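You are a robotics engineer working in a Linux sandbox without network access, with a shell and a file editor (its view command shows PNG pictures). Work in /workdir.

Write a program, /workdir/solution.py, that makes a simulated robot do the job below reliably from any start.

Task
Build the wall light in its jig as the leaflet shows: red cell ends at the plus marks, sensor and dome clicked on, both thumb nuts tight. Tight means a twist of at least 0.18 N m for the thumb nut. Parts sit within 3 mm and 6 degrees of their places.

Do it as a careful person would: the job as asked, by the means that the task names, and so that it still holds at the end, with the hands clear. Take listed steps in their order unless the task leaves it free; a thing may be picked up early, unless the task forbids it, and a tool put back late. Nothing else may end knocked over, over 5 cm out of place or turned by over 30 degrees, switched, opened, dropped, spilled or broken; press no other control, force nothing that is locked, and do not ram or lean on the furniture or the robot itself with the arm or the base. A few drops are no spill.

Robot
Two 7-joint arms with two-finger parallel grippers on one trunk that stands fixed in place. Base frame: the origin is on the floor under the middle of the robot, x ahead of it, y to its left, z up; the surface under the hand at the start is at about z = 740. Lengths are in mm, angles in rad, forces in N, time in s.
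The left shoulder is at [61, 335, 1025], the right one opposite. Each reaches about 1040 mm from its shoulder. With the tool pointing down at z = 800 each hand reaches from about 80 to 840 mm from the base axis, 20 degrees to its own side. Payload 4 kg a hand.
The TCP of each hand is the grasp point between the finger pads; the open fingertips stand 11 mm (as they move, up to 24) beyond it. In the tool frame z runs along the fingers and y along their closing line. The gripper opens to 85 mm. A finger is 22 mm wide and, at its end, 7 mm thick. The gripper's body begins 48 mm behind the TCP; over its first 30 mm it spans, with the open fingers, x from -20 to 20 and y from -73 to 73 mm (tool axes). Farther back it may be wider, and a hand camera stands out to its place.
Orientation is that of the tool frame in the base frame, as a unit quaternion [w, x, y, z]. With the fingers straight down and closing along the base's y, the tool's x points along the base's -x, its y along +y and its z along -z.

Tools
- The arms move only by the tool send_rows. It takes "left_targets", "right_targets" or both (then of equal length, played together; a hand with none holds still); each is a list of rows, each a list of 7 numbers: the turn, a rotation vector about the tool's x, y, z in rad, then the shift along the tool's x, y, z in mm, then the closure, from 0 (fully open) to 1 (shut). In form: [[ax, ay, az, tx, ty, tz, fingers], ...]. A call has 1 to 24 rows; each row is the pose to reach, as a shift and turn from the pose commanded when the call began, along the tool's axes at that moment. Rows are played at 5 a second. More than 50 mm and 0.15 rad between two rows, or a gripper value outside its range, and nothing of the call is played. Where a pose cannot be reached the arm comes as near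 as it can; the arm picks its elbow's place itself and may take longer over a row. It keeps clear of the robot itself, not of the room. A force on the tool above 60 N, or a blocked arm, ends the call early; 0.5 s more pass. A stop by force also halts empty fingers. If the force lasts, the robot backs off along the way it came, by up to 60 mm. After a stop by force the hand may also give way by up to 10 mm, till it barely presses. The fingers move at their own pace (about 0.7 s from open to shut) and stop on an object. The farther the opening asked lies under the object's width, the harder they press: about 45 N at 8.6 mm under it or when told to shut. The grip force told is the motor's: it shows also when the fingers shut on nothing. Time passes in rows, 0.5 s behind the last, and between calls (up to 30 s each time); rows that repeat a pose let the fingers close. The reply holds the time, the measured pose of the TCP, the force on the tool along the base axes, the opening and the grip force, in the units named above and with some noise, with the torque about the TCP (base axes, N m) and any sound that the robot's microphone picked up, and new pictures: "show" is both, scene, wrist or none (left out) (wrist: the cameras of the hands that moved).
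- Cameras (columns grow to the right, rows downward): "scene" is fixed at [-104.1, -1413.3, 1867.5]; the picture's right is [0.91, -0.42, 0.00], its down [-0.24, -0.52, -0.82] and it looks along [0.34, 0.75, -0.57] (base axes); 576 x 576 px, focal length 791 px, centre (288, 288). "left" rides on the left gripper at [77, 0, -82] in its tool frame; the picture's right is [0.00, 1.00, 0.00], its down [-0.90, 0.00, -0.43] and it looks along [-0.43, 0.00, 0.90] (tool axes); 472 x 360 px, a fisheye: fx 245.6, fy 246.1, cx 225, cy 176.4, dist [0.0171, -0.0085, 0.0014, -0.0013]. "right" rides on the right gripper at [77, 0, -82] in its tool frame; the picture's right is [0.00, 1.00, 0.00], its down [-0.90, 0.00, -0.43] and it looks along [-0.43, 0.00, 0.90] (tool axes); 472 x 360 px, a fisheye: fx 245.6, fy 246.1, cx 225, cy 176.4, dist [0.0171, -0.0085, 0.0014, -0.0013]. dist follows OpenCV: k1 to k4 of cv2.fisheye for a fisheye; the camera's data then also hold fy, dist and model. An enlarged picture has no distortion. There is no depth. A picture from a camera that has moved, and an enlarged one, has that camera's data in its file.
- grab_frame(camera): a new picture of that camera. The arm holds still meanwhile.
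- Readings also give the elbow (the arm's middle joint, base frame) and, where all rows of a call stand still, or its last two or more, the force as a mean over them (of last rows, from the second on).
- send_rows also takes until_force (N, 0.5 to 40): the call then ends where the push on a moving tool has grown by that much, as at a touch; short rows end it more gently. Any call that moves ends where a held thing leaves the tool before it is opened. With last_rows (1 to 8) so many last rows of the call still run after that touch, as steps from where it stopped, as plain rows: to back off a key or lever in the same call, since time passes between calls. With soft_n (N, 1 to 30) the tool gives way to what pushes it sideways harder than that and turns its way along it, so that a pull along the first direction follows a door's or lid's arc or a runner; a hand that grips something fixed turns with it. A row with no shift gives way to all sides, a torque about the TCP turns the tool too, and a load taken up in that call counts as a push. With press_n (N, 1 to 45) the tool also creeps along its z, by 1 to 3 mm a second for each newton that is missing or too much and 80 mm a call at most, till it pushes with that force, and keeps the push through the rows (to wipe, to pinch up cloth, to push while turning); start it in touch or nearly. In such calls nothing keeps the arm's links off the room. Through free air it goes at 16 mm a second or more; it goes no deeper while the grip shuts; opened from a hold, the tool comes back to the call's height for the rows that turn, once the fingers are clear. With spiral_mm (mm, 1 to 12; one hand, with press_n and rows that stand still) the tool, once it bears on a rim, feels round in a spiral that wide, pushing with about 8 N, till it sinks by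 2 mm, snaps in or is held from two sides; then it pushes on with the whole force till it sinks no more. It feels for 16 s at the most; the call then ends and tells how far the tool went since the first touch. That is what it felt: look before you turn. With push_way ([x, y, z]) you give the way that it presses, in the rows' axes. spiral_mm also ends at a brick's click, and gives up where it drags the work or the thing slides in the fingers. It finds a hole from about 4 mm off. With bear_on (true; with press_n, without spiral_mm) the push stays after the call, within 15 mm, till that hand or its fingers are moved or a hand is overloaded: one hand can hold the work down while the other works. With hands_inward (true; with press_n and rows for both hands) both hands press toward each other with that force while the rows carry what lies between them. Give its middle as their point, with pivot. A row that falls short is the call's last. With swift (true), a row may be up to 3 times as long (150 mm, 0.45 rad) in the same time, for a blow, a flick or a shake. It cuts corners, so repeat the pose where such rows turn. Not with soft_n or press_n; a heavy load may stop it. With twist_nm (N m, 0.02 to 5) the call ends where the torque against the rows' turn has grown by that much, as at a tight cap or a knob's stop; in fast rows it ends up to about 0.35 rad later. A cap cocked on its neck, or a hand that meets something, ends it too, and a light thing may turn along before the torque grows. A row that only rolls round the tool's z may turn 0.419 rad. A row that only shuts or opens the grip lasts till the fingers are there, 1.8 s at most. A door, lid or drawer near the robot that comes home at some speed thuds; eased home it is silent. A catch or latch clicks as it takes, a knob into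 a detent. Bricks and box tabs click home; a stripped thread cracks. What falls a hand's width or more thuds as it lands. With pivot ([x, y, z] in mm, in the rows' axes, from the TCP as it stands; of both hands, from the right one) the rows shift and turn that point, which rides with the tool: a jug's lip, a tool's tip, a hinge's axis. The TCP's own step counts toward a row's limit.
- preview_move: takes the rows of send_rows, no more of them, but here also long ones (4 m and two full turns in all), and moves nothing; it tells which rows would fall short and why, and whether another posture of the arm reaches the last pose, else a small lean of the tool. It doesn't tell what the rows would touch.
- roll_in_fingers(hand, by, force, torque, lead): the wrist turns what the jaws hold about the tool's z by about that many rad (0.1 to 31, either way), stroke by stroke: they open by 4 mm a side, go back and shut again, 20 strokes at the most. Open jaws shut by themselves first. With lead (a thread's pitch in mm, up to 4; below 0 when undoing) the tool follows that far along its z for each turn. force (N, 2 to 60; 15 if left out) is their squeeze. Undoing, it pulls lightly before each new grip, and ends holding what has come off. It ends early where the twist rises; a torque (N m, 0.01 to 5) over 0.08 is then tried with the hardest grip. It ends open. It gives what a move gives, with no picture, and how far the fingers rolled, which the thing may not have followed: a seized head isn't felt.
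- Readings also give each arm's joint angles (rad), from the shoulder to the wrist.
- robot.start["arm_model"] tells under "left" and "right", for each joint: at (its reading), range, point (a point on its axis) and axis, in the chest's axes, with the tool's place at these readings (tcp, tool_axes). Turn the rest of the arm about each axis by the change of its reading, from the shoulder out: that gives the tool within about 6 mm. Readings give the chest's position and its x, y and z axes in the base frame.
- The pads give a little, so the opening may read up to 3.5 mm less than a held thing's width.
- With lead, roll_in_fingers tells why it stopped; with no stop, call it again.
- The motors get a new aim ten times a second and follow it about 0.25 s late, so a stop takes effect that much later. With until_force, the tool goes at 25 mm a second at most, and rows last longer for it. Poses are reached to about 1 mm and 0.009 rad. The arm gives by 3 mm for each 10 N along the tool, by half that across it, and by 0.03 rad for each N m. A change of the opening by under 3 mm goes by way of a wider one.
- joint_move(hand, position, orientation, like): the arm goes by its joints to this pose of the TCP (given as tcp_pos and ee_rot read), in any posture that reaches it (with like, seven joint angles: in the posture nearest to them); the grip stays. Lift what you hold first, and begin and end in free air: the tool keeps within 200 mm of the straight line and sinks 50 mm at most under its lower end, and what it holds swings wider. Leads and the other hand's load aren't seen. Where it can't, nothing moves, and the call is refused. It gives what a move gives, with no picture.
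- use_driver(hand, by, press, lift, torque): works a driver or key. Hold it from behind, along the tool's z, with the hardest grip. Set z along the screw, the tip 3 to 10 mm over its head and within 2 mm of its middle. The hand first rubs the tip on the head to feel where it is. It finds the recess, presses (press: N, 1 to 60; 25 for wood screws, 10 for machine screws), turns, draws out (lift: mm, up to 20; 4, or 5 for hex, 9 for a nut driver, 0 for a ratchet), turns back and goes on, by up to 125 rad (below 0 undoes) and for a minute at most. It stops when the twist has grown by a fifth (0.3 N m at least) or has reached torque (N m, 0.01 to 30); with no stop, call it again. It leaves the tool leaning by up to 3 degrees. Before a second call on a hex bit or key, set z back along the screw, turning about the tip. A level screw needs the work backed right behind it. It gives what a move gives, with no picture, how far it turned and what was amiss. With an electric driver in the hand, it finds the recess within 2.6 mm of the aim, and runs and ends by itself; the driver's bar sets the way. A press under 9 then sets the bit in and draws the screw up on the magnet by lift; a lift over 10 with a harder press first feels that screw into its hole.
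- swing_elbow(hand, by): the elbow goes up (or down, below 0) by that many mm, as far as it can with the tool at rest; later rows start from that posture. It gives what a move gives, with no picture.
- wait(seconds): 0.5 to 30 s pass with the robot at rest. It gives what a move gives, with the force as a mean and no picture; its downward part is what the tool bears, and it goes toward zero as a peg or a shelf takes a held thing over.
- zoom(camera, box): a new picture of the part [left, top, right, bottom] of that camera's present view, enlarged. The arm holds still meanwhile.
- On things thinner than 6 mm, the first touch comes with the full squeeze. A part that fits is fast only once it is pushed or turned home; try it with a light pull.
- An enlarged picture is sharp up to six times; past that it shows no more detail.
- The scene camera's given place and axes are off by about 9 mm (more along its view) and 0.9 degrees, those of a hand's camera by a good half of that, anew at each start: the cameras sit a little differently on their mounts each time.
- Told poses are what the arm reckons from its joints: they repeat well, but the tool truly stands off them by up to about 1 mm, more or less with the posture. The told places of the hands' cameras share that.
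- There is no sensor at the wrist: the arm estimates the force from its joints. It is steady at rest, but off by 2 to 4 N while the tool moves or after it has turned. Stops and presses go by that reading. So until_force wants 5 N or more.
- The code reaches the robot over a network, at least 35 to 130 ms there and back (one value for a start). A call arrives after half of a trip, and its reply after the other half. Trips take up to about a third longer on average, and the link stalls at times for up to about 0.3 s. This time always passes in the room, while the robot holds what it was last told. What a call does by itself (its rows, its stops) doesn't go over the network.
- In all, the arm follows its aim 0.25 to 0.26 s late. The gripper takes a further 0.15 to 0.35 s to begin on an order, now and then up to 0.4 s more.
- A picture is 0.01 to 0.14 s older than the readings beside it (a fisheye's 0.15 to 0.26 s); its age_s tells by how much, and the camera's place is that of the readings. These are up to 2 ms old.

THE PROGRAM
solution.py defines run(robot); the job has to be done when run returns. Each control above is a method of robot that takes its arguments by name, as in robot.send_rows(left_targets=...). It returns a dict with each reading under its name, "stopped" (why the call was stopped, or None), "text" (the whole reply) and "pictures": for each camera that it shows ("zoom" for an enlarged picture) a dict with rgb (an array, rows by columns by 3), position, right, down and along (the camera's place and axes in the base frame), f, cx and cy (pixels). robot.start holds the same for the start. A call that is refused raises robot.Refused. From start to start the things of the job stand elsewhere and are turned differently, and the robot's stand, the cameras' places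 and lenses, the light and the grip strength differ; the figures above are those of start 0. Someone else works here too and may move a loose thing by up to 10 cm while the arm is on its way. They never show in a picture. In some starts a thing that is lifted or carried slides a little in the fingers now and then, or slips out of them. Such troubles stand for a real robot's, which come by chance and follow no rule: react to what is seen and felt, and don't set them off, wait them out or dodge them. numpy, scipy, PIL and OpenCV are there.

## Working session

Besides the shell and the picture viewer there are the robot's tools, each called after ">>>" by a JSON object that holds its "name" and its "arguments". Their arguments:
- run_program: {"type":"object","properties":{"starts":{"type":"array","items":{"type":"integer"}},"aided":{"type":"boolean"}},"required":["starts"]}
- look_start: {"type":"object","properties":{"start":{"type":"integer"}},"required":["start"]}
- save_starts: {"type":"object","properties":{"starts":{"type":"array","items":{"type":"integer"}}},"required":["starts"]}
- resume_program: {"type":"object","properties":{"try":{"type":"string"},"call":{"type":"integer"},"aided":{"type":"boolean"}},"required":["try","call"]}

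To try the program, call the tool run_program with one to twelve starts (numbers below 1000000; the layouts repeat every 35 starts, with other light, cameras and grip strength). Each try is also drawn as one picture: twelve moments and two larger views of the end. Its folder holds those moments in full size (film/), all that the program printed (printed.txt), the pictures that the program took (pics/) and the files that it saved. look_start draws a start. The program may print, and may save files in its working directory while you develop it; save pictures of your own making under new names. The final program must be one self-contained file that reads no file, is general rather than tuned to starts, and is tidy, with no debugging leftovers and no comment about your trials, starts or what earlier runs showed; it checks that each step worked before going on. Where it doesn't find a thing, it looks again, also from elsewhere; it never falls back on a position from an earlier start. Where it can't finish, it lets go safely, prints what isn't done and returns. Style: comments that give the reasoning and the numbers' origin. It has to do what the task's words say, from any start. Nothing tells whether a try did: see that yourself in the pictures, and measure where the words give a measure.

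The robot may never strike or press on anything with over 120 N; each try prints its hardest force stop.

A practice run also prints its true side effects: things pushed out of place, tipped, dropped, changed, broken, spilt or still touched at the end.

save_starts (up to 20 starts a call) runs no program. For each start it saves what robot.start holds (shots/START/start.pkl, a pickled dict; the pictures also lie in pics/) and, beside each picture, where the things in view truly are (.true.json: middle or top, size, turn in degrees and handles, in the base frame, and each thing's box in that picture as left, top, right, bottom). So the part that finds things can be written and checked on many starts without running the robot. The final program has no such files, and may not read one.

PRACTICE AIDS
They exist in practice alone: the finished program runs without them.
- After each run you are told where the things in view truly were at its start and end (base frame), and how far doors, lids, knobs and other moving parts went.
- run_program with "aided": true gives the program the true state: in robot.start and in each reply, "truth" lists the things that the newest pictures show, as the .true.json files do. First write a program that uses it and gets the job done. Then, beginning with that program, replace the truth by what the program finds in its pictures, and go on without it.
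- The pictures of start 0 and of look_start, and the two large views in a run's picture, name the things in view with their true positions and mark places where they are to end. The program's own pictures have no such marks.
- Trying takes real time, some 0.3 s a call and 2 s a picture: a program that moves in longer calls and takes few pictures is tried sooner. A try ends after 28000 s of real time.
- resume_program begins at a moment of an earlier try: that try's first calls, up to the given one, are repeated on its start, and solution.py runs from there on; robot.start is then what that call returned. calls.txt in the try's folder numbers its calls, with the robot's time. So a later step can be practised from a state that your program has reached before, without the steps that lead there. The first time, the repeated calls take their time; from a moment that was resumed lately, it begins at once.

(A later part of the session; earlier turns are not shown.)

View /workdir/tmp/m.png

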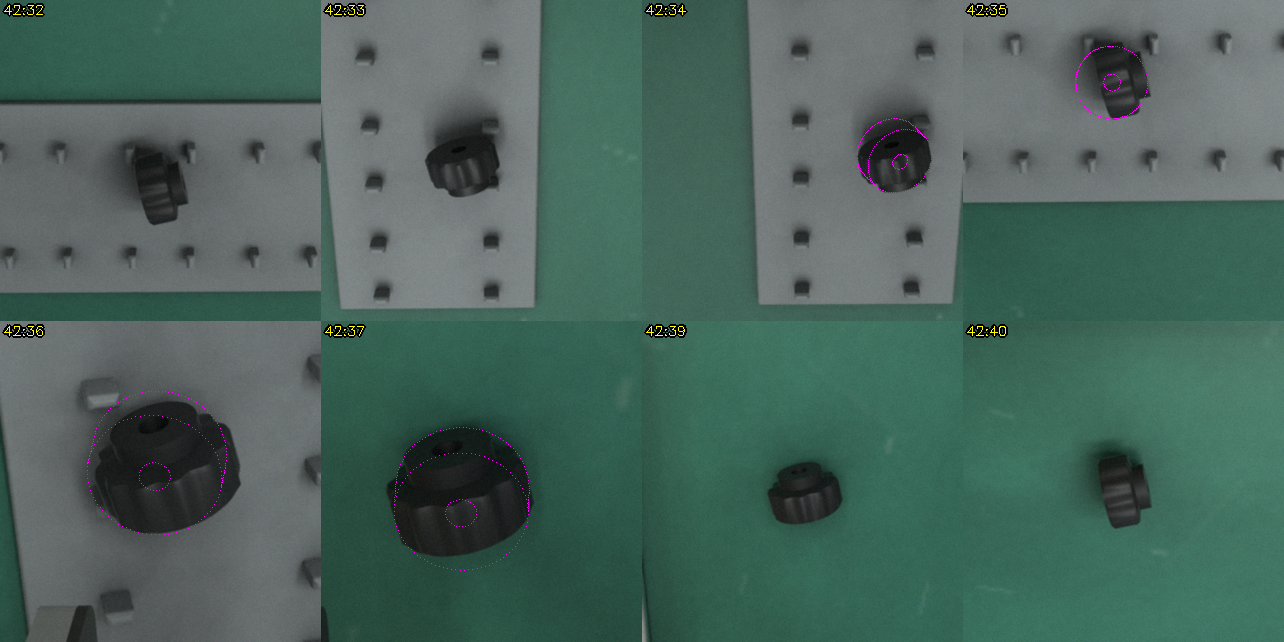

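```bash
cd /workdir; ls runs | tail -5; wc -l src/*.py; cat src/02_parts.py
```

```text
046_start56
046_start61
046_start66
047_start56
048_start42
   196 src/01_geometry.py
   180 src/02_parts.py
   202 src/03_vision.py
   249 src/04_find.py
   245 src/05_arm.py
   226 src/06_plan.py
   247 src/07_bench.py
   433 src/08_job.py
  1978 total
# ------------------------------------------------------------------------------------------- parts
# All sizes are measured from close-ups. A part's frame lies in the middle of its underside, x along it.

BOTH = (1, -1)
STUDS = (127, -127)
LEDS = (96, 65, 34, -34, -65, -96)
BAYS = (55.5, -13.5, -82.5)
UNDERSIDE = pose(turn=(np.pi, 0, 0))


def jig_shape():
    shape = Shape(1.5).box(329, 88.7, -6, -0.6, edges=False).mark(rect(329, 88.7, -0.6))
    for a in BOTH:
        for length, width, x, y in [(10.3, 39.7, 145.5 * a, 0)] + [(23.7, 10.3, 114.8 * a, 32.7 * b) for b in BOTH]:
            shape.loft(rect(length, width, 0, x, y), rect(length, width, 7.85, x, y),
                       rect(length - 5.6, width - 5.6, 10.75, x, y))
        for b in BOTH:
            shape.mark(disc(8.4, 0.3, 155.5 * a, 35.9 * b, 16))
    return shape


def rack_shape():
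    shape = Shape(1.5).box(134, 80, 0, 4)
    for x, a, b in itertools.product((-44, 0, 44), BOTH, BOTH):
        shape.box(3, 6, 4, 12, x + 11.2 * a, 22 * b)
    return shape


def case_shape():
    """The board's bay and the plus marks are toward +x."""
    shape = Shape().box(279, 53, 0, 3.6, edges=False)
    for a, x in zip(BOTH, STUDS):
        shape.box(279.8, 2.8, 0.2, 11.4, y=25.5 * a).box(2.8, 48.2, 0.2, 11.4, 138.5 * a)
        shape.box(24.8, 2, 3.6, 9.7, 104.9, 19.55 * a)
        shape.loft(rect(17.7, 46.4, 3.6, x), rect(17.7, 46.4, 22.1, x), rect(13.1, 41.8, 25.1, x))
        shape.lathe((5, 25), (5, 46.5), x=x, n=16).lathe((5, 46.5), (5, 60.1), (3, 61.3), x=x, n=16)
    for x in (-116.9, -48, 20.9, 89.8):
        shape.box(2.7, 24.9, 3.6, 17.55, x)
    arm = np.array([[4.05, -1.25, 3.7], [4.05, 1.25, 3.7], [1.25, 1.25, 3.7]])
    plus = np.concatenate([apply(flat(yaw=k * np.pi / 2), arm) for k in range(4)])
    for x in BAYS:
        for a, b in itertools.product(BOTH, BOTH):
            shape.box(5.8, 2.8, 3.6, 12.9, x + 22 * a, 11.1 * b)
        for y in (-18.5, 0, 18.5):
            shape.mark(plus, flat(x + 27, y))
    return shape


def board_shape():
    shape = Shape(0.7).box(25.5, 35.9, 0.1, 1.6).box(13.7, 13.7, 1.6, 18)
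    for a, b in itertools.product(BOTH, BOTH):
        shape.box(5.9, 4, 1.6, 3, 6 * a, 13 * b)
    return shape


def cell_shape():
    """The red end is toward +x; as a solid of its own it gives an edge where the colour changes."""
    plus, minus = (pose((0, 0, 9), (0, side * np.pi / 2, 0)) for side in BOTH)
    return (Shape().lathe((15.9, -32.4), (18.35, -31.6), (18.35, 19.55), at=plus).mark(disc(12.5, 32.5), minus)
            .lathe((18.4, 19.55), (18.4, 30.8), (16.5, 31.6), at=plus).mark(disc(6.4, 32.4, n=16), plus))


def strip_shape():
    shape = Shape().box(268.8, 40, 0, 1.6)
    for a, x in zip(BOTH, STUDS):
        shape.mark(disc(6.05, 1.6, x, n=16)).box(24.6, 1.8, 1.6, 4.8, y=11.4 * a).box(1.8, 24.6, 1.6, 4.8, 11.4 * a)
    for x in LEDS:
        shape.lathe((9.05, 1.6), (9.05, 2.9), (5.2, 6.15), x=x, n=24)
    return shape


def cup_shape():
    return Shape().lathe((26.7, 0), (26.9, 16.1)).mark(disc(24.3, 16.1)).mark(disc(11, 0), UNDERSIDE)


def lens_shape():
    shape = Shape().box(91.9, 32.75, 8.6, 10.4)
    for x in (-31, 0, 31):
        shape.lathe((12, 0), (20, 8.6), x=x, n=16)
    return shape


def hood_shape():
    shape = Shape().box(280, 54, 0, 37, solid=False).box(280, 54, 35, 37, edges=False)
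    shape.lathe((20.7, 37), (20.7, 39.85), (18.6, 40.9)).mark(disc(14.5, 40.9))
    for a, x in zip(BOTH, STUDS):
        shape.box(280, 2.4, 0, 35, y=25.8 * a, edges=False).box(2.4, 54, 0, 35, 138.8 * a, edges=False)
        shape.mark(disc(6.2, 37, x, n=16))
    for x in LEDS:
        shape.mark(disc(23.7, 37, x)).mark(disc(23.7, -35, x), UNDERSIDE)
    return shape


def nut_shape():
    """The top rim counts twice, since it is clean where the sides are fluted."""
    shape = Shape(0.7).lathe((13.5, 0), (13.5, 5.4)).lathe((25, 5.4), (24, 15))
    return shape.mark(disc(24, 15)).mark(disc(5.6, 15)).mark(disc(5.6, 0), UNDERSIDE)


def tip_reach(width):
    """How far the fingertips stand beyond the TCP: they ride on 57.5 mm links, at 11 mm when open."""
    return np.sqrt(57.5 ** 2 - (width / 2 - 5.5) ** 2) - 33


@functools.lru_cache(None)
def hand_shape(width):
    """What the gripper hides from its camera at this opening, in the tool frame and a little oversize."""
    inner, tip = width / 2 - 0.4, tip_reach(width)
    shape = Shape().box(62, 76, -110, -62, edges=False)
    for side in (flat(), flat(yaw=np.pi)):
        def section(depth, near, far, z):
            return rect(depth, far - near, z, y=(near + far) / 2)
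        shape.loft(section(23, inner, inner + 7, tip - 38), section(23, inner, inner + 7, tip - 2), at=side, edges=False)
        shape.loft(section(29, inner + 4, inner + 16, tip - 38), section(24, inner + 4, inner + 15, tip - 7),
                   at=side, edges=False)
        shape.loft(section(41, 5, 78, -85), section(41, inner, inner + 38, tip - 45),
                   section(41, inner, inner + 18, tip - 35), at=side, edges=False)
    return shape


# The side of the two shut pads that faces the camera: a mark whose place in the tool frame never changes.
PAD_SIDE = pose((11, 0, 4.5), (0, np.pi / 2, 0))
PADS = Shape(0.3).mark(rect(34, 11.31, 0)).mark(rect(34, 1.5, 0))
FINGERS = Shape(0.3).mark(np.array([(16.9, 11.8, 0), (-4, 12, 0), (-8.3, 9.8, 0), (-8.3, -9.8, 0), (-4, -12, 0), (16.9, -11.8, 0)]))


class Kind:
    """A sort of thing. `paint` lists (colour, outline) as it looks from above; `ways` is how many turns about
    z look alike, 0 for a round thing; `crisp` is the support that its edges get where they truly are."""

    def __init__(self, name, shape, paint, ways, crisp):
        self.name, self.shape, self.paint, self.ways, self.crisp = name, shape, paint, ways, crisp
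        self.corners = np.concatenate([solid[2] for solid in shape.solids])
        self.radius = norm(self.corners[:, :2], axis=1).max()
        self.height = self.corners[:, 2].max()


JIG = Kind('jig', jig_shape(), [('pale', rect(329, 88, 0))], 2, 0.35)
RACK = Kind('rack', rack_shape(), [('grey', rect(134, 80, 0))], 2, 0.3)
CASE = Kind('back case', case_shape(), [('grey', rect(280, 54, 0))], 1, 0.25)
BOARD = Kind('driver board', board_shape(), [('resin', rect(25, 35, 0)), ('grey', rect(14, 14, 0))], 2, 0.28)
CELL = Kind('cell', cell_shape(), [('blue', rect(53, 18, 0, -6)), ('red', rect(12, 18, 0, 26.5))], 1, 0.55)
STRIP = Kind('lamp strip', strip_shape(), [('white', rect(267, 40, 0))], 2, 0.35)
SENSOR = Kind('sensor', Shape(0.7).box(19.9, 19.9, 0.2, 14).lathe((8.9, 14), (8.9, 17.4)),
              [('orange', rect(20, 20, 0)), (None, disc(9, 0))], 4, 0.45)
CUP = Kind('reflector cup', cup_shape(), [('plain', disc(27, 0)), ('glitter', disc(15, 0))], 0, 0.52)
LENS = Kind('lens', lens_shape(), [('haze', rect(92, 33, 0))], 2, 0.6)
HOOD = Kind('hood', hood_shape(), [('yellow', rect(280, 54, 0))] + [(None, disc(24, 0, x)) for x in LEDS], 2, 0.45)
NUT = Kind('thumb nut', nut_shape(), [('black', disc(25, 0))], 0, 0.5)
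DOME = Kind('dome', Shape(0.7).lathe((25.9, 0.2), (25.9, 8.9), (23.1, 13.9), (20.7, 15.9), (16, 17.3), (8, 18.8)),
            [('pale', disc(24, 0))], 0, 0.64)
STUD = Kind('stud', Shape(0.3).lathe((5, 0), (5, 11.1), (3, 12.3)), [], 0, 0.4)  # what stands out of the hood

KIT = {JIG: 1, RACK: 1, CASE: 1, BOARD: 1, CELL: 3, STRIP: 1, SENSOR: 1, CUP: 6, LENS: 2, HOOD: 1, NUT: 2, DOME: 1}
RESTS_AT = {JIG: 5.8, STRIP: 12}  # above the bench: the jig's frame is on top of its plate, the strip lies on two rests


class Grip(typing.NamedTuple):
    """How a part is held: the fingers close along its y."""
    width: float
    middle: float  # height of the faces that the pads press on
    tips: float  # height of the fingertips, which must clear both the bench and the part's seat
    entry: float  # how far above its seat the part is clear of what guides it
    slide: float = 0  # how far off its middle it may be held
    roll: float = 0  # how far the hand may lean across the closing line before the higher finger misses it


GRIPS = {CASE: Grip(54, 6.5, 1.5, 11, 30, 0.07), BOARD: Grip(14, 12, 6, 21), CELL: Grip(18.2, 9, 1.5, 14, 5, 0.2),
         STRIP: Grip(40, 0.8, -9, 37, 30, 0.12), SENSOR: Grip(20, 10, 6, 3.5), CUP: Grip(26.8, 9, 3, 5),
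         LENS: Grip(33, 9.5, 1, 8, 15, 0.15), HOOD: Grip(54, 27, 16, 50, 30, 0.2),
         NUT: Grip(25.2, 9.5, 4, 13), DOME: Grip(25.8, 5, 1.5, 4)}
SOCKET = Grip(24.6, 3.2, 1.7, 37)  # the pads slide off the thin edge of a strip that lies flat on the mat
STUD_BLOCK = Grip(19, 17, 13, 0)  # a case that lies too far out is fetched nearer by one of these,
RAKE = Grip(25, 9.5, 2.5, 0)  # and a lens that is hard to get at is raked with the open fingers
# Long parts that have rolled over by these angles are taken off their middle, which is left to the other hand.
TURNED = {STRIP: {np.pi: Grip(40, 0.8, 4.6, 0, 35), **{side * np.pi / 2: Grip(6, 3, 7, 0, LEDS[2]) for side in BOTH}},
          HOOD: {np.pi: Grip(54, 10, 20, 0, 35), **{side * np.pi / 2: Grip(37, 18.5, 18.5, 0, 35) for side in BOTH}},
          LENS: {np.pi: Grip(33, 9.5, 10.4, 0, 25)}}
```

```bash
cd /workdir; cat src/03_vision.py src/04_find.py
```

```text
# ------------------------------------------------------------------------------------------ vision

def doubled(way):
    """Directions as vectors of twice their angle, since an edge runs both ways."""
    return np.stack([way[..., 0] ** 2 - way[..., 1] ** 2, 2 * way.prod(-1)], -1)


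class View:
    """A picture from a hand camera, with the tool's pose and opening and the camera's pose on the tool."""

    def __init__(self, picture, hand, width, mount):
        self.hand, self.width, self.pose = hand, width, hand @ mount
        self.rgb = np.asarray(picture['rgb'], np.float32)
        self.focal = np.array([picture['f'], picture.get('fy', picture['f'])])
        self.centre = np.array([picture['cx'], picture['cy']])
        self.fisheye = picture['dist'] if picture.get('model') == 'fisheye' else None
        # The square root evens out the grain, so that edges between dark faces count too.
        self.tones = cv2.GaussianBlur(np.sqrt(self.rgb + 8) * 16, (0, 0), 0.8)

    def pixels(self, q):
        """Where points given in the camera's frame show."""
        if self.fisheye is None:
            return q[..., :2] / np.maximum(q[..., 2:], 1e-3) * self.focal + self.centre
        r = norm(q[..., :2], axis=-1, keepdims=True) + 1e-9
        t = np.minimum(np.arctan2(r, q[..., 2:]), 1.5)
        return q[..., :2] / r * t * np.polyval([*self.fisheye[::-1], 1], t * t) * self.focal + self.centre

    def project(self, points):
        return self.pixels(apply(inv(self.pose), points))

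    def scale(self, points):
        """Pixels to a mm at these points."""
        return self.focal[0] / np.median(norm(points - self.pose[:3, 3], axis=-1))

    def at_height(self, at, z):
        """A measured pose moved to its known height along the line from the camera to the pads,
        since along that line both the camera's place and a thing's distance are least sure."""
        line = (self.hand @ PAD_SIDE - self.pose)[:3, 3]
        return pose(line * (z - at[2, 3]) / line[2]) @ at

    def shows(self, points, covers=()):
        """Which points are in the picture and not behind the hand or one of the covers (shape, pose)."""
        uv = self.project(points)
        clear = (uv > 3).all(1) & (uv < np.array(self.rgb.shape[1::-1]) - 4).all(1)
        if self.fisheye is not None:
            clear &= norm((uv - self.centre) / self.focal, axis=1) < 1.05  # the lens ends here
        for shape, at in [(hand_shape(round(self.width)), self.hand), *covers]:
            back = inv(at)
            clear[clear] = ~shape.hides(apply(back, points[clear]), apply(back, self.pose[:3, 3]))
        return clear

    def outline(self, shape, at, covers=()):
        edges = shape.outline(apply(inv(at), self.pose[:3, 3]))
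        return edges[self.shows(apply(at, edges[:, 0]), covers)]

    @staticmethod
    def read(image, uv, how=cv2.INTER_LINEAR):
        uv = uv.astype(np.float32)
        return cv2.remap(image, uv[..., 0], uv[..., 1], how, borderMode=cv2.BORDER_REPLICATE)

    def levelled(self, spot, half, cell):
        """This view as a camera in the same place would have it looking straight down, cut to a square round
        a spot. In it a thing keeps its looks as it moves sideways."""
        chart, eye = Chart(spot - half, spot + half, cell), self.pose[:3, 3]
        row, column = (eye[:2] - chart.low) / cell
        smooth = cv2.GaussianBlur(self.rgb, (0, 0), 0.4 * cell * self.scale(spot))
        picture = dict(rgb=self.read(smooth, self.project(chart.points(spot[2]))),
                       f=(eye[2] - spot[2]) / cell, cx=column, cy=row)
        return View(picture, self.hand, self.width, inv(self.hand) @ pose(eye, [[0, 1, 0], [1, 0, 0], [0, 0, -1]]))

    def trace(self, edges, seen_at):
        """Pixels and directions of the edges of a shape whose pose in the camera's frame is seen_at."""
        uv = self.pixels(apply(seen_at, edges[:, 0]))
        return uv, unit(self.pixels(apply(seen_at, edges[:, 0] + 0.1 * edges[:, 1])) - uv)

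    def mat(self):
        """The colour of the bench's green mat in this picture, if it shows."""
        r, g, b = self.rgb.transpose(2, 0, 1)
        green = (g > 1.3 * r + 5) & (g > b)
        return np.median(self.rgb[green], 0) if green.mean() > 0.02 else None

    def grain(self):
        """The way the edges run at each pixel, doubled; near 1 long at a clear edge."""
        gx, gy = (cv2.Sobel(self.tones, -1, a, 1 - a, scale=1 / 8) for a in (1, 0))
        xx, yy, xy = (gx * gx).sum(2), (gy * gy).sum(2), (gx * gy).sum(2)
        field = np.dstack([yy - xx, -2 * xy]) / (cv2.dilate(xx + yy, None) + 9)[..., None]
        field[[0, -1]] = field[:, [0, -1]] = 0
        return field

    def discount(self, known):
        """Take out of the grain what known things (shape, pose) account for, lest it support something else."""
        field = np.zeros_like(self.grain)
        for k, (shape, at) in enumerate(known):
            radius = int(1.2 * self.scale(at[:3, 3]) + 1)
            for uv, way in zip(*self.trace(self.outline(shape, at, known[:k] + known[k + 1:]), inv(self.pose) @ at)):
                cv2.circle(field, uv.round().astype(int).tolist(), radius, doubled(way).tolist(), -1)
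        self.grain -= field * (field * self.grain).sum(2, keepdims=True).clip(0)

    def support(self, edges, poses, blur=0.0):
        """For each pose, how well edges in the picture run along these edges: 0 by chance, 1 at best."""
        field = cv2.GaussianBlur(self.grain, (0, 0), blur) if blur else self.grain
        uv, way = self.trace(edges, inv(self.pose) @ poses)
        return (self.read(field, uv) * doubled(way)).sum(-1).mean(-1)

    def match(self, edges, seen_at, reach):
        """Search across each edge for the picture's edge: its pixels, the normals, and weights."""
        uv, way = self.trace(edges, seen_at)
        across = way[:, ::-1] * [1, -1]
        steps = np.arange(-np.ceil(reach) - 1.5, np.ceil(reach) + 1.6, 0.5)
        line = uv[:, None] + steps[:, None] * across[:, None]
        profile = sum(self.read(self.tones, line + a * way[:, None], cv2.INTER_CUBIC) for a in (-1.5, 0, 1.5)) / 3
        slope = norm(profile[:, 2:] - profile[:, :-2], axis=2)
        before, here, after, steps = slope[:, :-2], slope[:, 1:-1], slope[:, 2:], steps[2:-2]
        peaks = np.where((here >= before) & (here > after), here, 0)
        best = np.argmax(peaks / (peaks + 8) * np.exp(-1.1 * (steps / reach) ** 2), 1)
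        before, here, after = (a[np.arange(len(best)), best] for a in (before, peaks, after))
        offset = steps[best] + np.clip(0.25 * (after - before) / np.maximum(2 * here - before - after, 1e-6), -1, 1)
        return uv + offset[:, None] * across, across, here ** 2 / (here ** 2 + 25)


def adjust(sights, spread, reaches, start=None):
    """Robust least squares on edges. A sight is (view, edges, function from the unknowns to the shape's
    pose in the camera's frame); `spread` is how far each unknown is expected to be off zero."""
    spread = np.array(spread, float)
    x = np.zeros(len(spread)) if start is None else np.array(start, float)
    free = np.flatnonzero(spread)
    for reach in reaches:
        matches = [view.match(edges, seen_at(x), reach) for view, edges, seen_at in sights]

        def misses(y):
            return np.concatenate([((view.pixels(apply(seen_at(y), edges[:, 0])) - uv) * across).sum(1)
                                   for (view, edges, seen_at), (uv, across, _) in zip(sights, matches)])
        miss, trust = misses(x), np.concatenate([m[2] for m in matches])
        slopes = np.array([(misses(x + 1e-3 * np.diag(spread)[k]) - miss) / 1e-3 for k in free]).T
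        step = np.zeros(len(free))
        for _ in range(6):
            # Neighbouring points err alike, so ten of them count as one.
            weight = 0.1 * trust / (1 + ((miss + slopes @ step) / (reach / 3.5)) ** 2)
            step = -np.linalg.solve(slopes.T @ (slopes * weight[:, None]) + np.eye(len(free)),
                                    slopes.T @ (weight * miss) + x[free] / spread[free])
        x[free] += step * spread[free]
    return x


def nudges(six):
    poses = np.tile(np.eye(4), (len(six), 1, 1))
    poses[:, :3, 3], poses[:, :3, :3] = six[:, :3], Rotation.from_rotvec(six[:, 3:]).as_matrix()
    return poses


def search(seen, guess, spans):
    """The nudge within +-spans (shifts, then turns) with most support, from a coarse grid to ever finer ones.
    The grid lies along the principal directions of motion in the picture, so its steps are alike in pixels."""
    seen = [(view, edges[::len(edges) // 150 + 1], len(edges)) for view, edges in seen]
    probes = guess @ nudges(np.r_[np.zeros((1, 6)), 0.01 * np.diag(spans)])
    uv = np.concatenate([view.project(apply(probes, edges[:, 0])) for view, edges, _ in seen], 1)
    axes, extents, _ = np.linalg.svd((uv[1:] - uv[0]).reshape(6, -1) / 0.01 / np.sqrt(uv.shape[1]), full_matrices=False)
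    limits = abs(axes).sum(0) * extents
    step = 1.5
    while np.prod(2 * np.round(limits / step) + 1) > 3000:
        step *= 1.15
    best, counts = np.zeros((1, 6)), np.round(limits / step)
    while step > 0.9:
        moves = np.stack(np.meshgrid(*[np.arange(-n, n + 1) for n in counts]), -1).reshape(-1, 6)
        shares = np.unique((best[:, None] + moves * step / (extents + 1e-9) @ axes.T).reshape(-1, 6).round(6), axis=0)
        shares = shares[abs(shares).max(1) < 1.25]
        poses = guess @ nudges(shares * spans)
        score = sum(weight * view.support(edges, poses, 0.35 * step) for view, edges, weight in seen)
        best = shares[np.argsort(-score)[:30]]
        step /= 2
        counts = np.minimum(np.round(limits / step), 1)
    return best[0] * spans


def fit(views, shape, guess, spread, spans=None, covers=()):
    """The pose near `guess` at which the shape best fits the views, and the support that it has there.
    With `spans` a search comes first, since the edges alone pull only from a few pixels off."""
    def outlines(at):
        found = [(view, view.outline(shape, at, covers)) for view in views]
        return [(view, edges) for view, edges in found if len(edges) >= 12]
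    seen, x = outlines(guess), np.zeros(6)
    if seen and spans is not None:
        x = search(seen, guess, np.array(spans, float))
        seen = outlines(guess @ nudge(x))
    if not seen:
        return guess, 0.0
    sights = [(view, edges, lambda y, T=inv(view.pose) @ guess: T @ nudge(y)) for view, edges in seen]
    at = guess @ nudge(adjust(sights, spread, (5, 4, 3, 2, 2), x))
    return at, np.average([view.support(edges, at[None])[0] for view, edges in seen],
                          weights=[len(edges) for _, edges in seen])


def fit_lengthwise(views, shape, guess, covers):
    """A long part's sides fit anywhere along it, and its holes or LEDs every 31 mm: find where most of it fits."""
    def evidence(result):
        return (result[1] - 0.3) * sum(len(view.outline(shape, result[0], covers)) for view in views)
    return max((fit(views, shape, guess @ flat(shift), (9, 1, 1, 0.01, 0.01, 0.01), (13, 1, 0, 0, 0, 0), covers)
                for shift in range(-93, 94, 31)), key=evidence)


# ---------------------------------------------------------------------------------- finding things

MAT = np.float32([58, 100, 86])  # the green of the bench's mat in average light


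class Thing:
    """A thing on the bench, with a score for how surely it is what it seems."""

    def __init__(self, kind, at, score=2.5):
        self.kind, self.pose, self.score = kind, at, score

    @property
    def middle(self):
        return apply(self.pose, (0, 0, self.kind.height / 2))

    @property
    def points(self):
        return apply(self.pose, self.kind.shape.edges[::3, 0])

    def covers(self, point, margin=0.0):
        hull = cv2.convexHull(apply(self.pose, self.kind.corners)[:, :2].astype(np.float32))
        return cv2.pointPolygonTest(hull, (float(point[0]), float(point[1])), True) > -margin


def top_view(views, chart, z):
    """The views as one picture of the plane at height z, each spot taken from those that see it nearest and
    steepest. The mat serves as a colour card, which undoes exposure and colour cast."""
    points = chart.points(z)
    total, weights = np.zeros(points.shape), np.full(chart.size, 1e-30)
    for view in views:
        seen = view.shows(points[::4, ::4].reshape(-1, 3)).reshape(chart.size[0] // 4, -1)
        seen = cv2.erode(seen.astype(np.uint8), None).repeat(4, 0).repeat(4, 1)
        gain = 1.0 if view.mat is None else MAT / view.mat
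        ray = points - view.pose[:3, 3]
        weight = seen * (300 * ray[..., 2] ** 2 / norm(ray, axis=2) ** 3) ** 10
        total += view.read(view.rgb, view.project(points)) * gain * weight[..., None]
        weights += weight
    return (total / weights[..., None]).astype(np.float32)


def colours(top):
    """How far each spot of a top view has each colour. The mat reads warm -0.25, cool -0.07, light 81."""
    r, g, b = top.transpose(2, 0, 1)
    warm, cool, light = (r - g) / (r + g + 10), (b - g) / (b + g + 10), top.mean(2)
    plain = ramp(warm, -0.14, -0.07) * ramp(warm, 0.13, 0.07) * ramp(abs(cool), 0.14, 0.08)
    contrast = cv2.morphologyEx(light, cv2.MORPH_GRADIENT, np.ones((3, 3)))
    mat = ramp(warm, -0.1, -0.16) * ramp(cool, 0.03, -0.01)
    mat_cool = cv2.blur(mat * cool, (31, 31)) / (cv2.blur(mat, (31, 31)) + 1e-3)
    return {
        'mat': mat,
        'plain': plain,
        'black': plain * ramp(light, 115, 90) * (light > 0),
        'grey': plain * ramp(light, 175, 145) * (light > 0),
        'haze': plain * ramp(light, 100, 115),
        'pale': plain * ramp(light, 110, 135),
        'white': plain * ramp(light, 140, 175),
        'glitter': plain * ramp(contrast / (light + 60), 0.12, 0.3),
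        'resin': ramp(warm, -0.05, -0.1) * ramp(cool - mat_cool, -0.005, -0.03),
        'yellow': ramp(cool, -0.2, -0.3) * ramp(warm, -0.05, 0) * ramp(warm, 0.2, 0.14),
        'orange': ramp(warm, 0.1, 0.16) * ramp(cool, -0.05, -0.1),
        'red': ramp(warm, 0.12, 0.22) * ramp(cool, -0.14, -0.08),
        'blue': ramp(cool, 0.06, 0.13)}


def outlines_like(kind, maps, chart, count):
    """Up to `count` (score, x, y, yaw) where the kind's colours fill its outline and end there."""
    shrink = 2 if kind.radius > 60 else 1
    cell = chart.cell * shrink
    half = 2 * cell * np.ceil((kind.radius + 14) / cell / 2)
    stamp = Chart((-half, -half), (half, half), cell)
    names = {name for name, _ in kind.paint if name}
    rim = kind.paint[0][0] if kind.paint[0][0] in ('yellow', 'orange', 'blue') else 'plain'
    bench = bench_outline(maps['mat'])[::shrink, ::shrink]
    maps = {name: cv2.blur(maps[name], (shrink, shrink))[::shrink, ::shrink] for name in names | {rim}}
    turns = int(np.clip(kind.radius, 24, 90) / kind.ways) if kind.ways else 1
    yaws, scores = np.arange(turns) * 2 * np.pi / max(kind.ways, 1) / turns, []
    for yaw in yaws:
        patches = np.zeros(stamp.size, np.uint8)
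        for k, (_, outline) in enumerate(kind.paint, 1):
            stamp.fill(patches, apply(flat(yaw=yaw), outline), k)
        away = cv2.distanceTransform((patches == 0).astype(np.uint8), cv2.DIST_L2, 3) * cell
        areas = [(rim, (away > 3) & (away < 11))] + [(name, patches == k) for k, (name, _) in enumerate(kind.paint, 1) if name]
        spill, *filled = [cv2.filter2D(maps[name], -1, area / area.sum()).clip(0) for name, area in areas]
        scores.append(np.prod(filled, 0) ** (1 / len(filled)) * (1 - spill))
    best, found = np.max(scores, 0) * bench, []
    while len(found) < count and best.max() > 0.2:
        i, j = np.unravel_index(best.argmax(), best.shape)
        found.append((best[i, j], *(chart.low + cell * np.array([i, j])), yaws[np.argmax([s[i, j] for s in scores])]))
        cv2.circle(best, (int(j), int(i)), int(max(18, kind.radius / 2) / cell), 0, -1)
    return found


def best_views(views, kind, at, count):
    """The views that show most of a thing, and largest."""
    points = apply(at, kind.shape.edges[::7, 0])
    worth = np.array([view.shows(points).mean() ** 3 * view.scale(points) for view in views])
    return [views[k] for k in np.argsort(-worth)[:count] if worth[k] > 0.5 * worth.max()]


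def right_colour(views, kind, at):
    """Whether a thing has its kind's colour where it seems to lie. Nut, cup and dome have much the same outline;
    in units of the mat's brightness a nut is dark all over (up to 0.8), the dome is light all over (from 1.6),
    and a cup's mirror is both (under 1.1 and over 1.25). From the side they are darker."""
    inside = np.concatenate([disc(d, kind.height - (9 if kind in (CELL, SENSOR) else 2), n=2 * d) for d in (8, 11, 14, 16)])
    if kind in TURNED:  # any two long edges might be such a part's sides
        inside = inside * (*kind.corners.max(0)[:2] / 9, 0) + GRIPS[kind].middle * UP
    inside = apply(at, inside)
    for view in views:
        shown = view.shows(inside)
        if view.mat is None or shown.mean() < (0.4 if kind in TURNED else 1):
            continue
        rgb = view.read(view.rgb, view.project(inside[shown])[None])
        dark, light = np.percentile(rgb.sum(2) / view.mat.sum(), (10, 90))
        seen = NUT if light < 1.03 else DOME if dark > 1.35 else CUP
        if kind in (NUT, CUP, DOME) and seen is not kind and (not tipped(at) or (kind, seen) not in ((CUP, NUT), (DOME, CUP))):
            return False
        shares = colours(rgb * (MAT / view.mat))
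        if kind in (SENSOR, CELL, HOOD) and sum(shares[name].mean() for name, _ in kind.paint if name) < 0.15:
            return False
        if kind in (LENS, STRIP) and shares['mat'].mean() > 0.3:
            return False
    return True


def bench_outline(mat):
    """The hull of the mat in a top view; beyond the bench's edge lie things of all colours."""
    inside = np.zeros(mat.shape, np.uint8)
    spots = cv2.findNonZero(cv2.morphologyEx((mat > 0.5).astype(np.uint8), cv2.MORPH_OPEN, np.ones((9, 9))))
    return inside if spots is None else cv2.fillConvexPoly(inside, cv2.convexHull(spots), 1)


def find_things(views, wanted, chart, table):
    """Things lying on the bench as they usually do, the likeliest first; `wanted` counts them by kind."""
    maps = functools.cache(lambda z: colours(top_view(views, chart, table + z)))
    found = []
    for kind, count in wanted.items():
        for score, x, y, yaw in outlines_like(kind, maps(37 if kind is HOOD else 10), chart, count + 3):
            guess = flat(x, y, table + RESTS_AT.get(kind, 0), yaw)
            seen = best_views(views, kind, guess, 2)
            turn = 11 / kind.radius * bool(kind.ways)
            # The case's outline doesn't tell which end has the board's bay; its inside does.
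            at, support = max((fit(seen, kind.shape, guess @ flat(yaw=flip), (9, 9, 1, 0, 0, turn), (9, 9, 0, 0, 0, turn))
                               for flip in ((0, np.pi) if kind is CASE else (0,))), key=lambda result: result[1])
            if score + support / kind.crisp > 1 and right_colour(seen[:1], kind, at):
                found.append(Thing(kind, raised(at, guess[2, 3] - at[2, 3]), score + support / kind.crisp))
    kept = []
    for thing in sorted(found, key=lambda thing: -thing.score):
        rivals = [other for other in kept if {other.kind, thing.kind} != {RACK, CELL}]
        if not any(other.covers(thing.middle) or thing.covers(other.middle) for other in rivals):
            kept.append(thing)
    return kept


def strange_spots(view, kind, things, chart, table):
    """Where something of about this kind's size lies on the mat that is none of the known things."""
    points = chart.points(table + 8)
    top = top_view([view], chart, table + 8)
    known = np.zeros(view.rgb.shape[:2], np.uint8)
    for thing in things:
        cv2.fillConvexPoly(known, cv2.convexHull(view.project(thing.points).astype(np.int32)), 1)
    mat, unknown = colours(top)['mat'], view.read(cv2.dilate(known, None), view.project(points)) == 0
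    strange = (mat < 0.5) & (top[..., 1] > 0) & unknown & (bench_outline(mat) > 0)
    patches, count = ndimage.label(ndimage.binary_opening(strange, np.ones((3, 3))))
    usual = cv2.contourArea(cv2.convexHull(kind.corners[:, :2].astype(np.float32))) / chart.cell ** 2
    return [points[patches == k].mean(0) for k in range(1, count + 1) if 0.2 < (patches == k).sum() / usual < 3]


def postures(kind):
    """The turns in which a fallen part is looked for. A small one may lie any way up, a long one lies level."""
    def turns(count, ways=1):
        return np.arange(count // ways) * 2 * np.pi / count
    if kind.radius < 30:
        angles = [(yaw, tip, spin) for tip in np.linspace(0, np.pi, 13) for yaw in turns(int(23 * np.sin(tip)) + 1)
                  for spin in turns(24, kind.ways or 24)]
    else:
        rolls = turns({LENS: 2, HOOD: 4, STRIP: 6}.get(kind, 1))  # the thin strip may lean against something
        angles = [(yaw, roll, np.pi / 2) for roll in rolls for yaw in turns(2 * int(kind.radius), kind.ways)]
        angles += [(0, tip * np.pi / 2, 0) for tip in BOTH if kind is CELL]
    return Rotation.from_euler('ZYZ', angles).as_matrix()


def clarity(kind, at):
    """A tipped nut shows a fluted outline and black edges on black, which get half the usual support."""
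    return 0.5 if kind is NUT and tipped(at) else 1


def locate(views, kind, spot, heights, known, possible):
    """A thing of this kind in any posture near a spot, with its middle at one of the heights, or None. The
    outline of each posture is slid over each view; the best matches of all views together are then fitted."""
    cell, reach = max(1.0, kind.radius / 60), 30 + kind.radius / 4
    across = np.arange(-reach, reach, 1.5 * cell)
    middles = np.stack(np.meshgrid(spot[0] + across, spot[1] + across, heights), -1).reshape(len(across), -1, 3)
    levelled = [view.levelled(spot, kind.radius + reach + 15, cell) for view in views]
    for view in views + levelled:
        view.discount(known)
    fields = [(view, cv2.GaussianBlur(view.grain, (0, 0), 1.0), view.project(middles)) for view in levelled]
    guesses = []
    for turn in postures(kind):
        at, score = pose(spot, turn) @ flat(z=-kind.height / 2), 0
        for view, field, where in fields:
            uv, way = view.trace(kind.shape.outline(apply(inv(at), view.pose[:3, 3])), inv(view.pose) @ at)
            uv = (uv - view.project(spot)).round().astype(int)
            stamp = np.zeros((2 * abs(uv).max() + 1,) * 2 + (2,), np.float32)
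            stamp[tuple(uv.T[::-1] + len(stamp) // 2)] = doubled(way)
            score += view.read(sum(cv2.filter2D(field[..., k], -1, stamp[..., k]) for k in (0, 1)) / norm(stamp), where)
        guesses.append((score.max(), pose(middles.reshape(-1, 3)[score.argmax()] - spot) @ at))
    guesses = guesses[:1] + sorted(guesses, key=lambda guess: -guess[0])[:20 if kind.radius < 30 else 6]
    spans = None if kind.radius < 30 else (6, 6, 10, 0.5 * (kind is not CELL), 0.3, 0.03)
    best, most = None, 0
    for _, guess in guesses:
        at = fit(views, kind.shape, guess, (5, 5, 5, 0.2, 0.2, 0.2), spans)[0] if spans else guess
        for seen in (levelled, views):
            at, support = fit(seen, kind.shape, at, (5, 5, 5, 0.2, 0.2, 0.2), covers=known)
        if kind.radius > 100 and support > 0.5 * kind.crisp:
            at = fit_lengthwise(views, kind.shape, at, known)[0]
            at, support = fit(views, kind.shape, at, (5, 5, 5, 0.2, 0.2, 0.2), (3, 3, 10, 0.1, 0.16, 0.02), known)
        thing = Thing(kind, at, 1 + support / kind.crisp)
        shown, whole = (sum(len(view.outline(kind.shape, at, covers)) for view in views) for covers in (known, ()))
        evidence = (support - (0.3 if kind is LENS else 0.1)) * shown  # a lens's cones show faintly through it too
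        enough = clarity(kind, at) * (0.6 * kind.crisp if kind.radius > 40 else max(0.7 * kind.crisp, 0.34))
        if support > enough and shown > 0.4 * whole and evidence > most and possible(thing) and right_colour(views, kind, at):
            best, most = thing, evidence
    return best


def mount_from_pads(view):
    """The camera's pose on the tool as far as a close-up of the shut pads tells it: all but its tilt."""
    pads = view.hand @ PAD_SIDE
    pads = pads @ nudge(search([(view, np.r_[PADS.edges, FINGERS.edges][:, :2])], pads, np.array([16, 10, 14, 0, 0, 0])))
    sight = view, PADS.edges[:, :2], lambda x: inv(view.pose) @ pads @ nudge(x)
    return PAD_SIDE @ inv(pads @ nudge(adjust([sight], (9, 9, 9, 0.015, 0.015, 0.015), (9, 7, 5, 4, 3, 2)))) @ view.pose


def calibrate(mounts, close_ups, rounds, jig):
    """Both cameras' poses on their tools: the pads fix a camera to its hand, and its tilt
    follows from the jig, which is level and in the same place in every view."""
    def sight(k, view, edges, at):
        return view, edges, lambda x: inv(view.hand @ mounts[k] @ nudge(x[6 * k:])) @ at(x)
    sights = []
    for k, close_up in enumerate(close_ups):
        sights += [sight(k, close_up, PADS.edges[:, :2], lambda x, pads=close_up.hand @ PAD_SIDE: pads)] * 3
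        for pair in rounds:
            edges = pair[k].outline(JIG.shape, jig)
            if len(edges) > 150:
                sights.append(sight(k, pair[k], edges, lambda x: jig @ nudge(x[12:])))
    x = adjust(sights, [4, 4, 4, 0.015, 0.015, 0.015] * 2 + [5, 5, 0.5, 0, 0, 0.02], (8, 6, 5, 4, 3, 3, 2, 2))
    return [mount @ nudge(x[6 * k:]) for k, mount in enumerate(mounts)]
```

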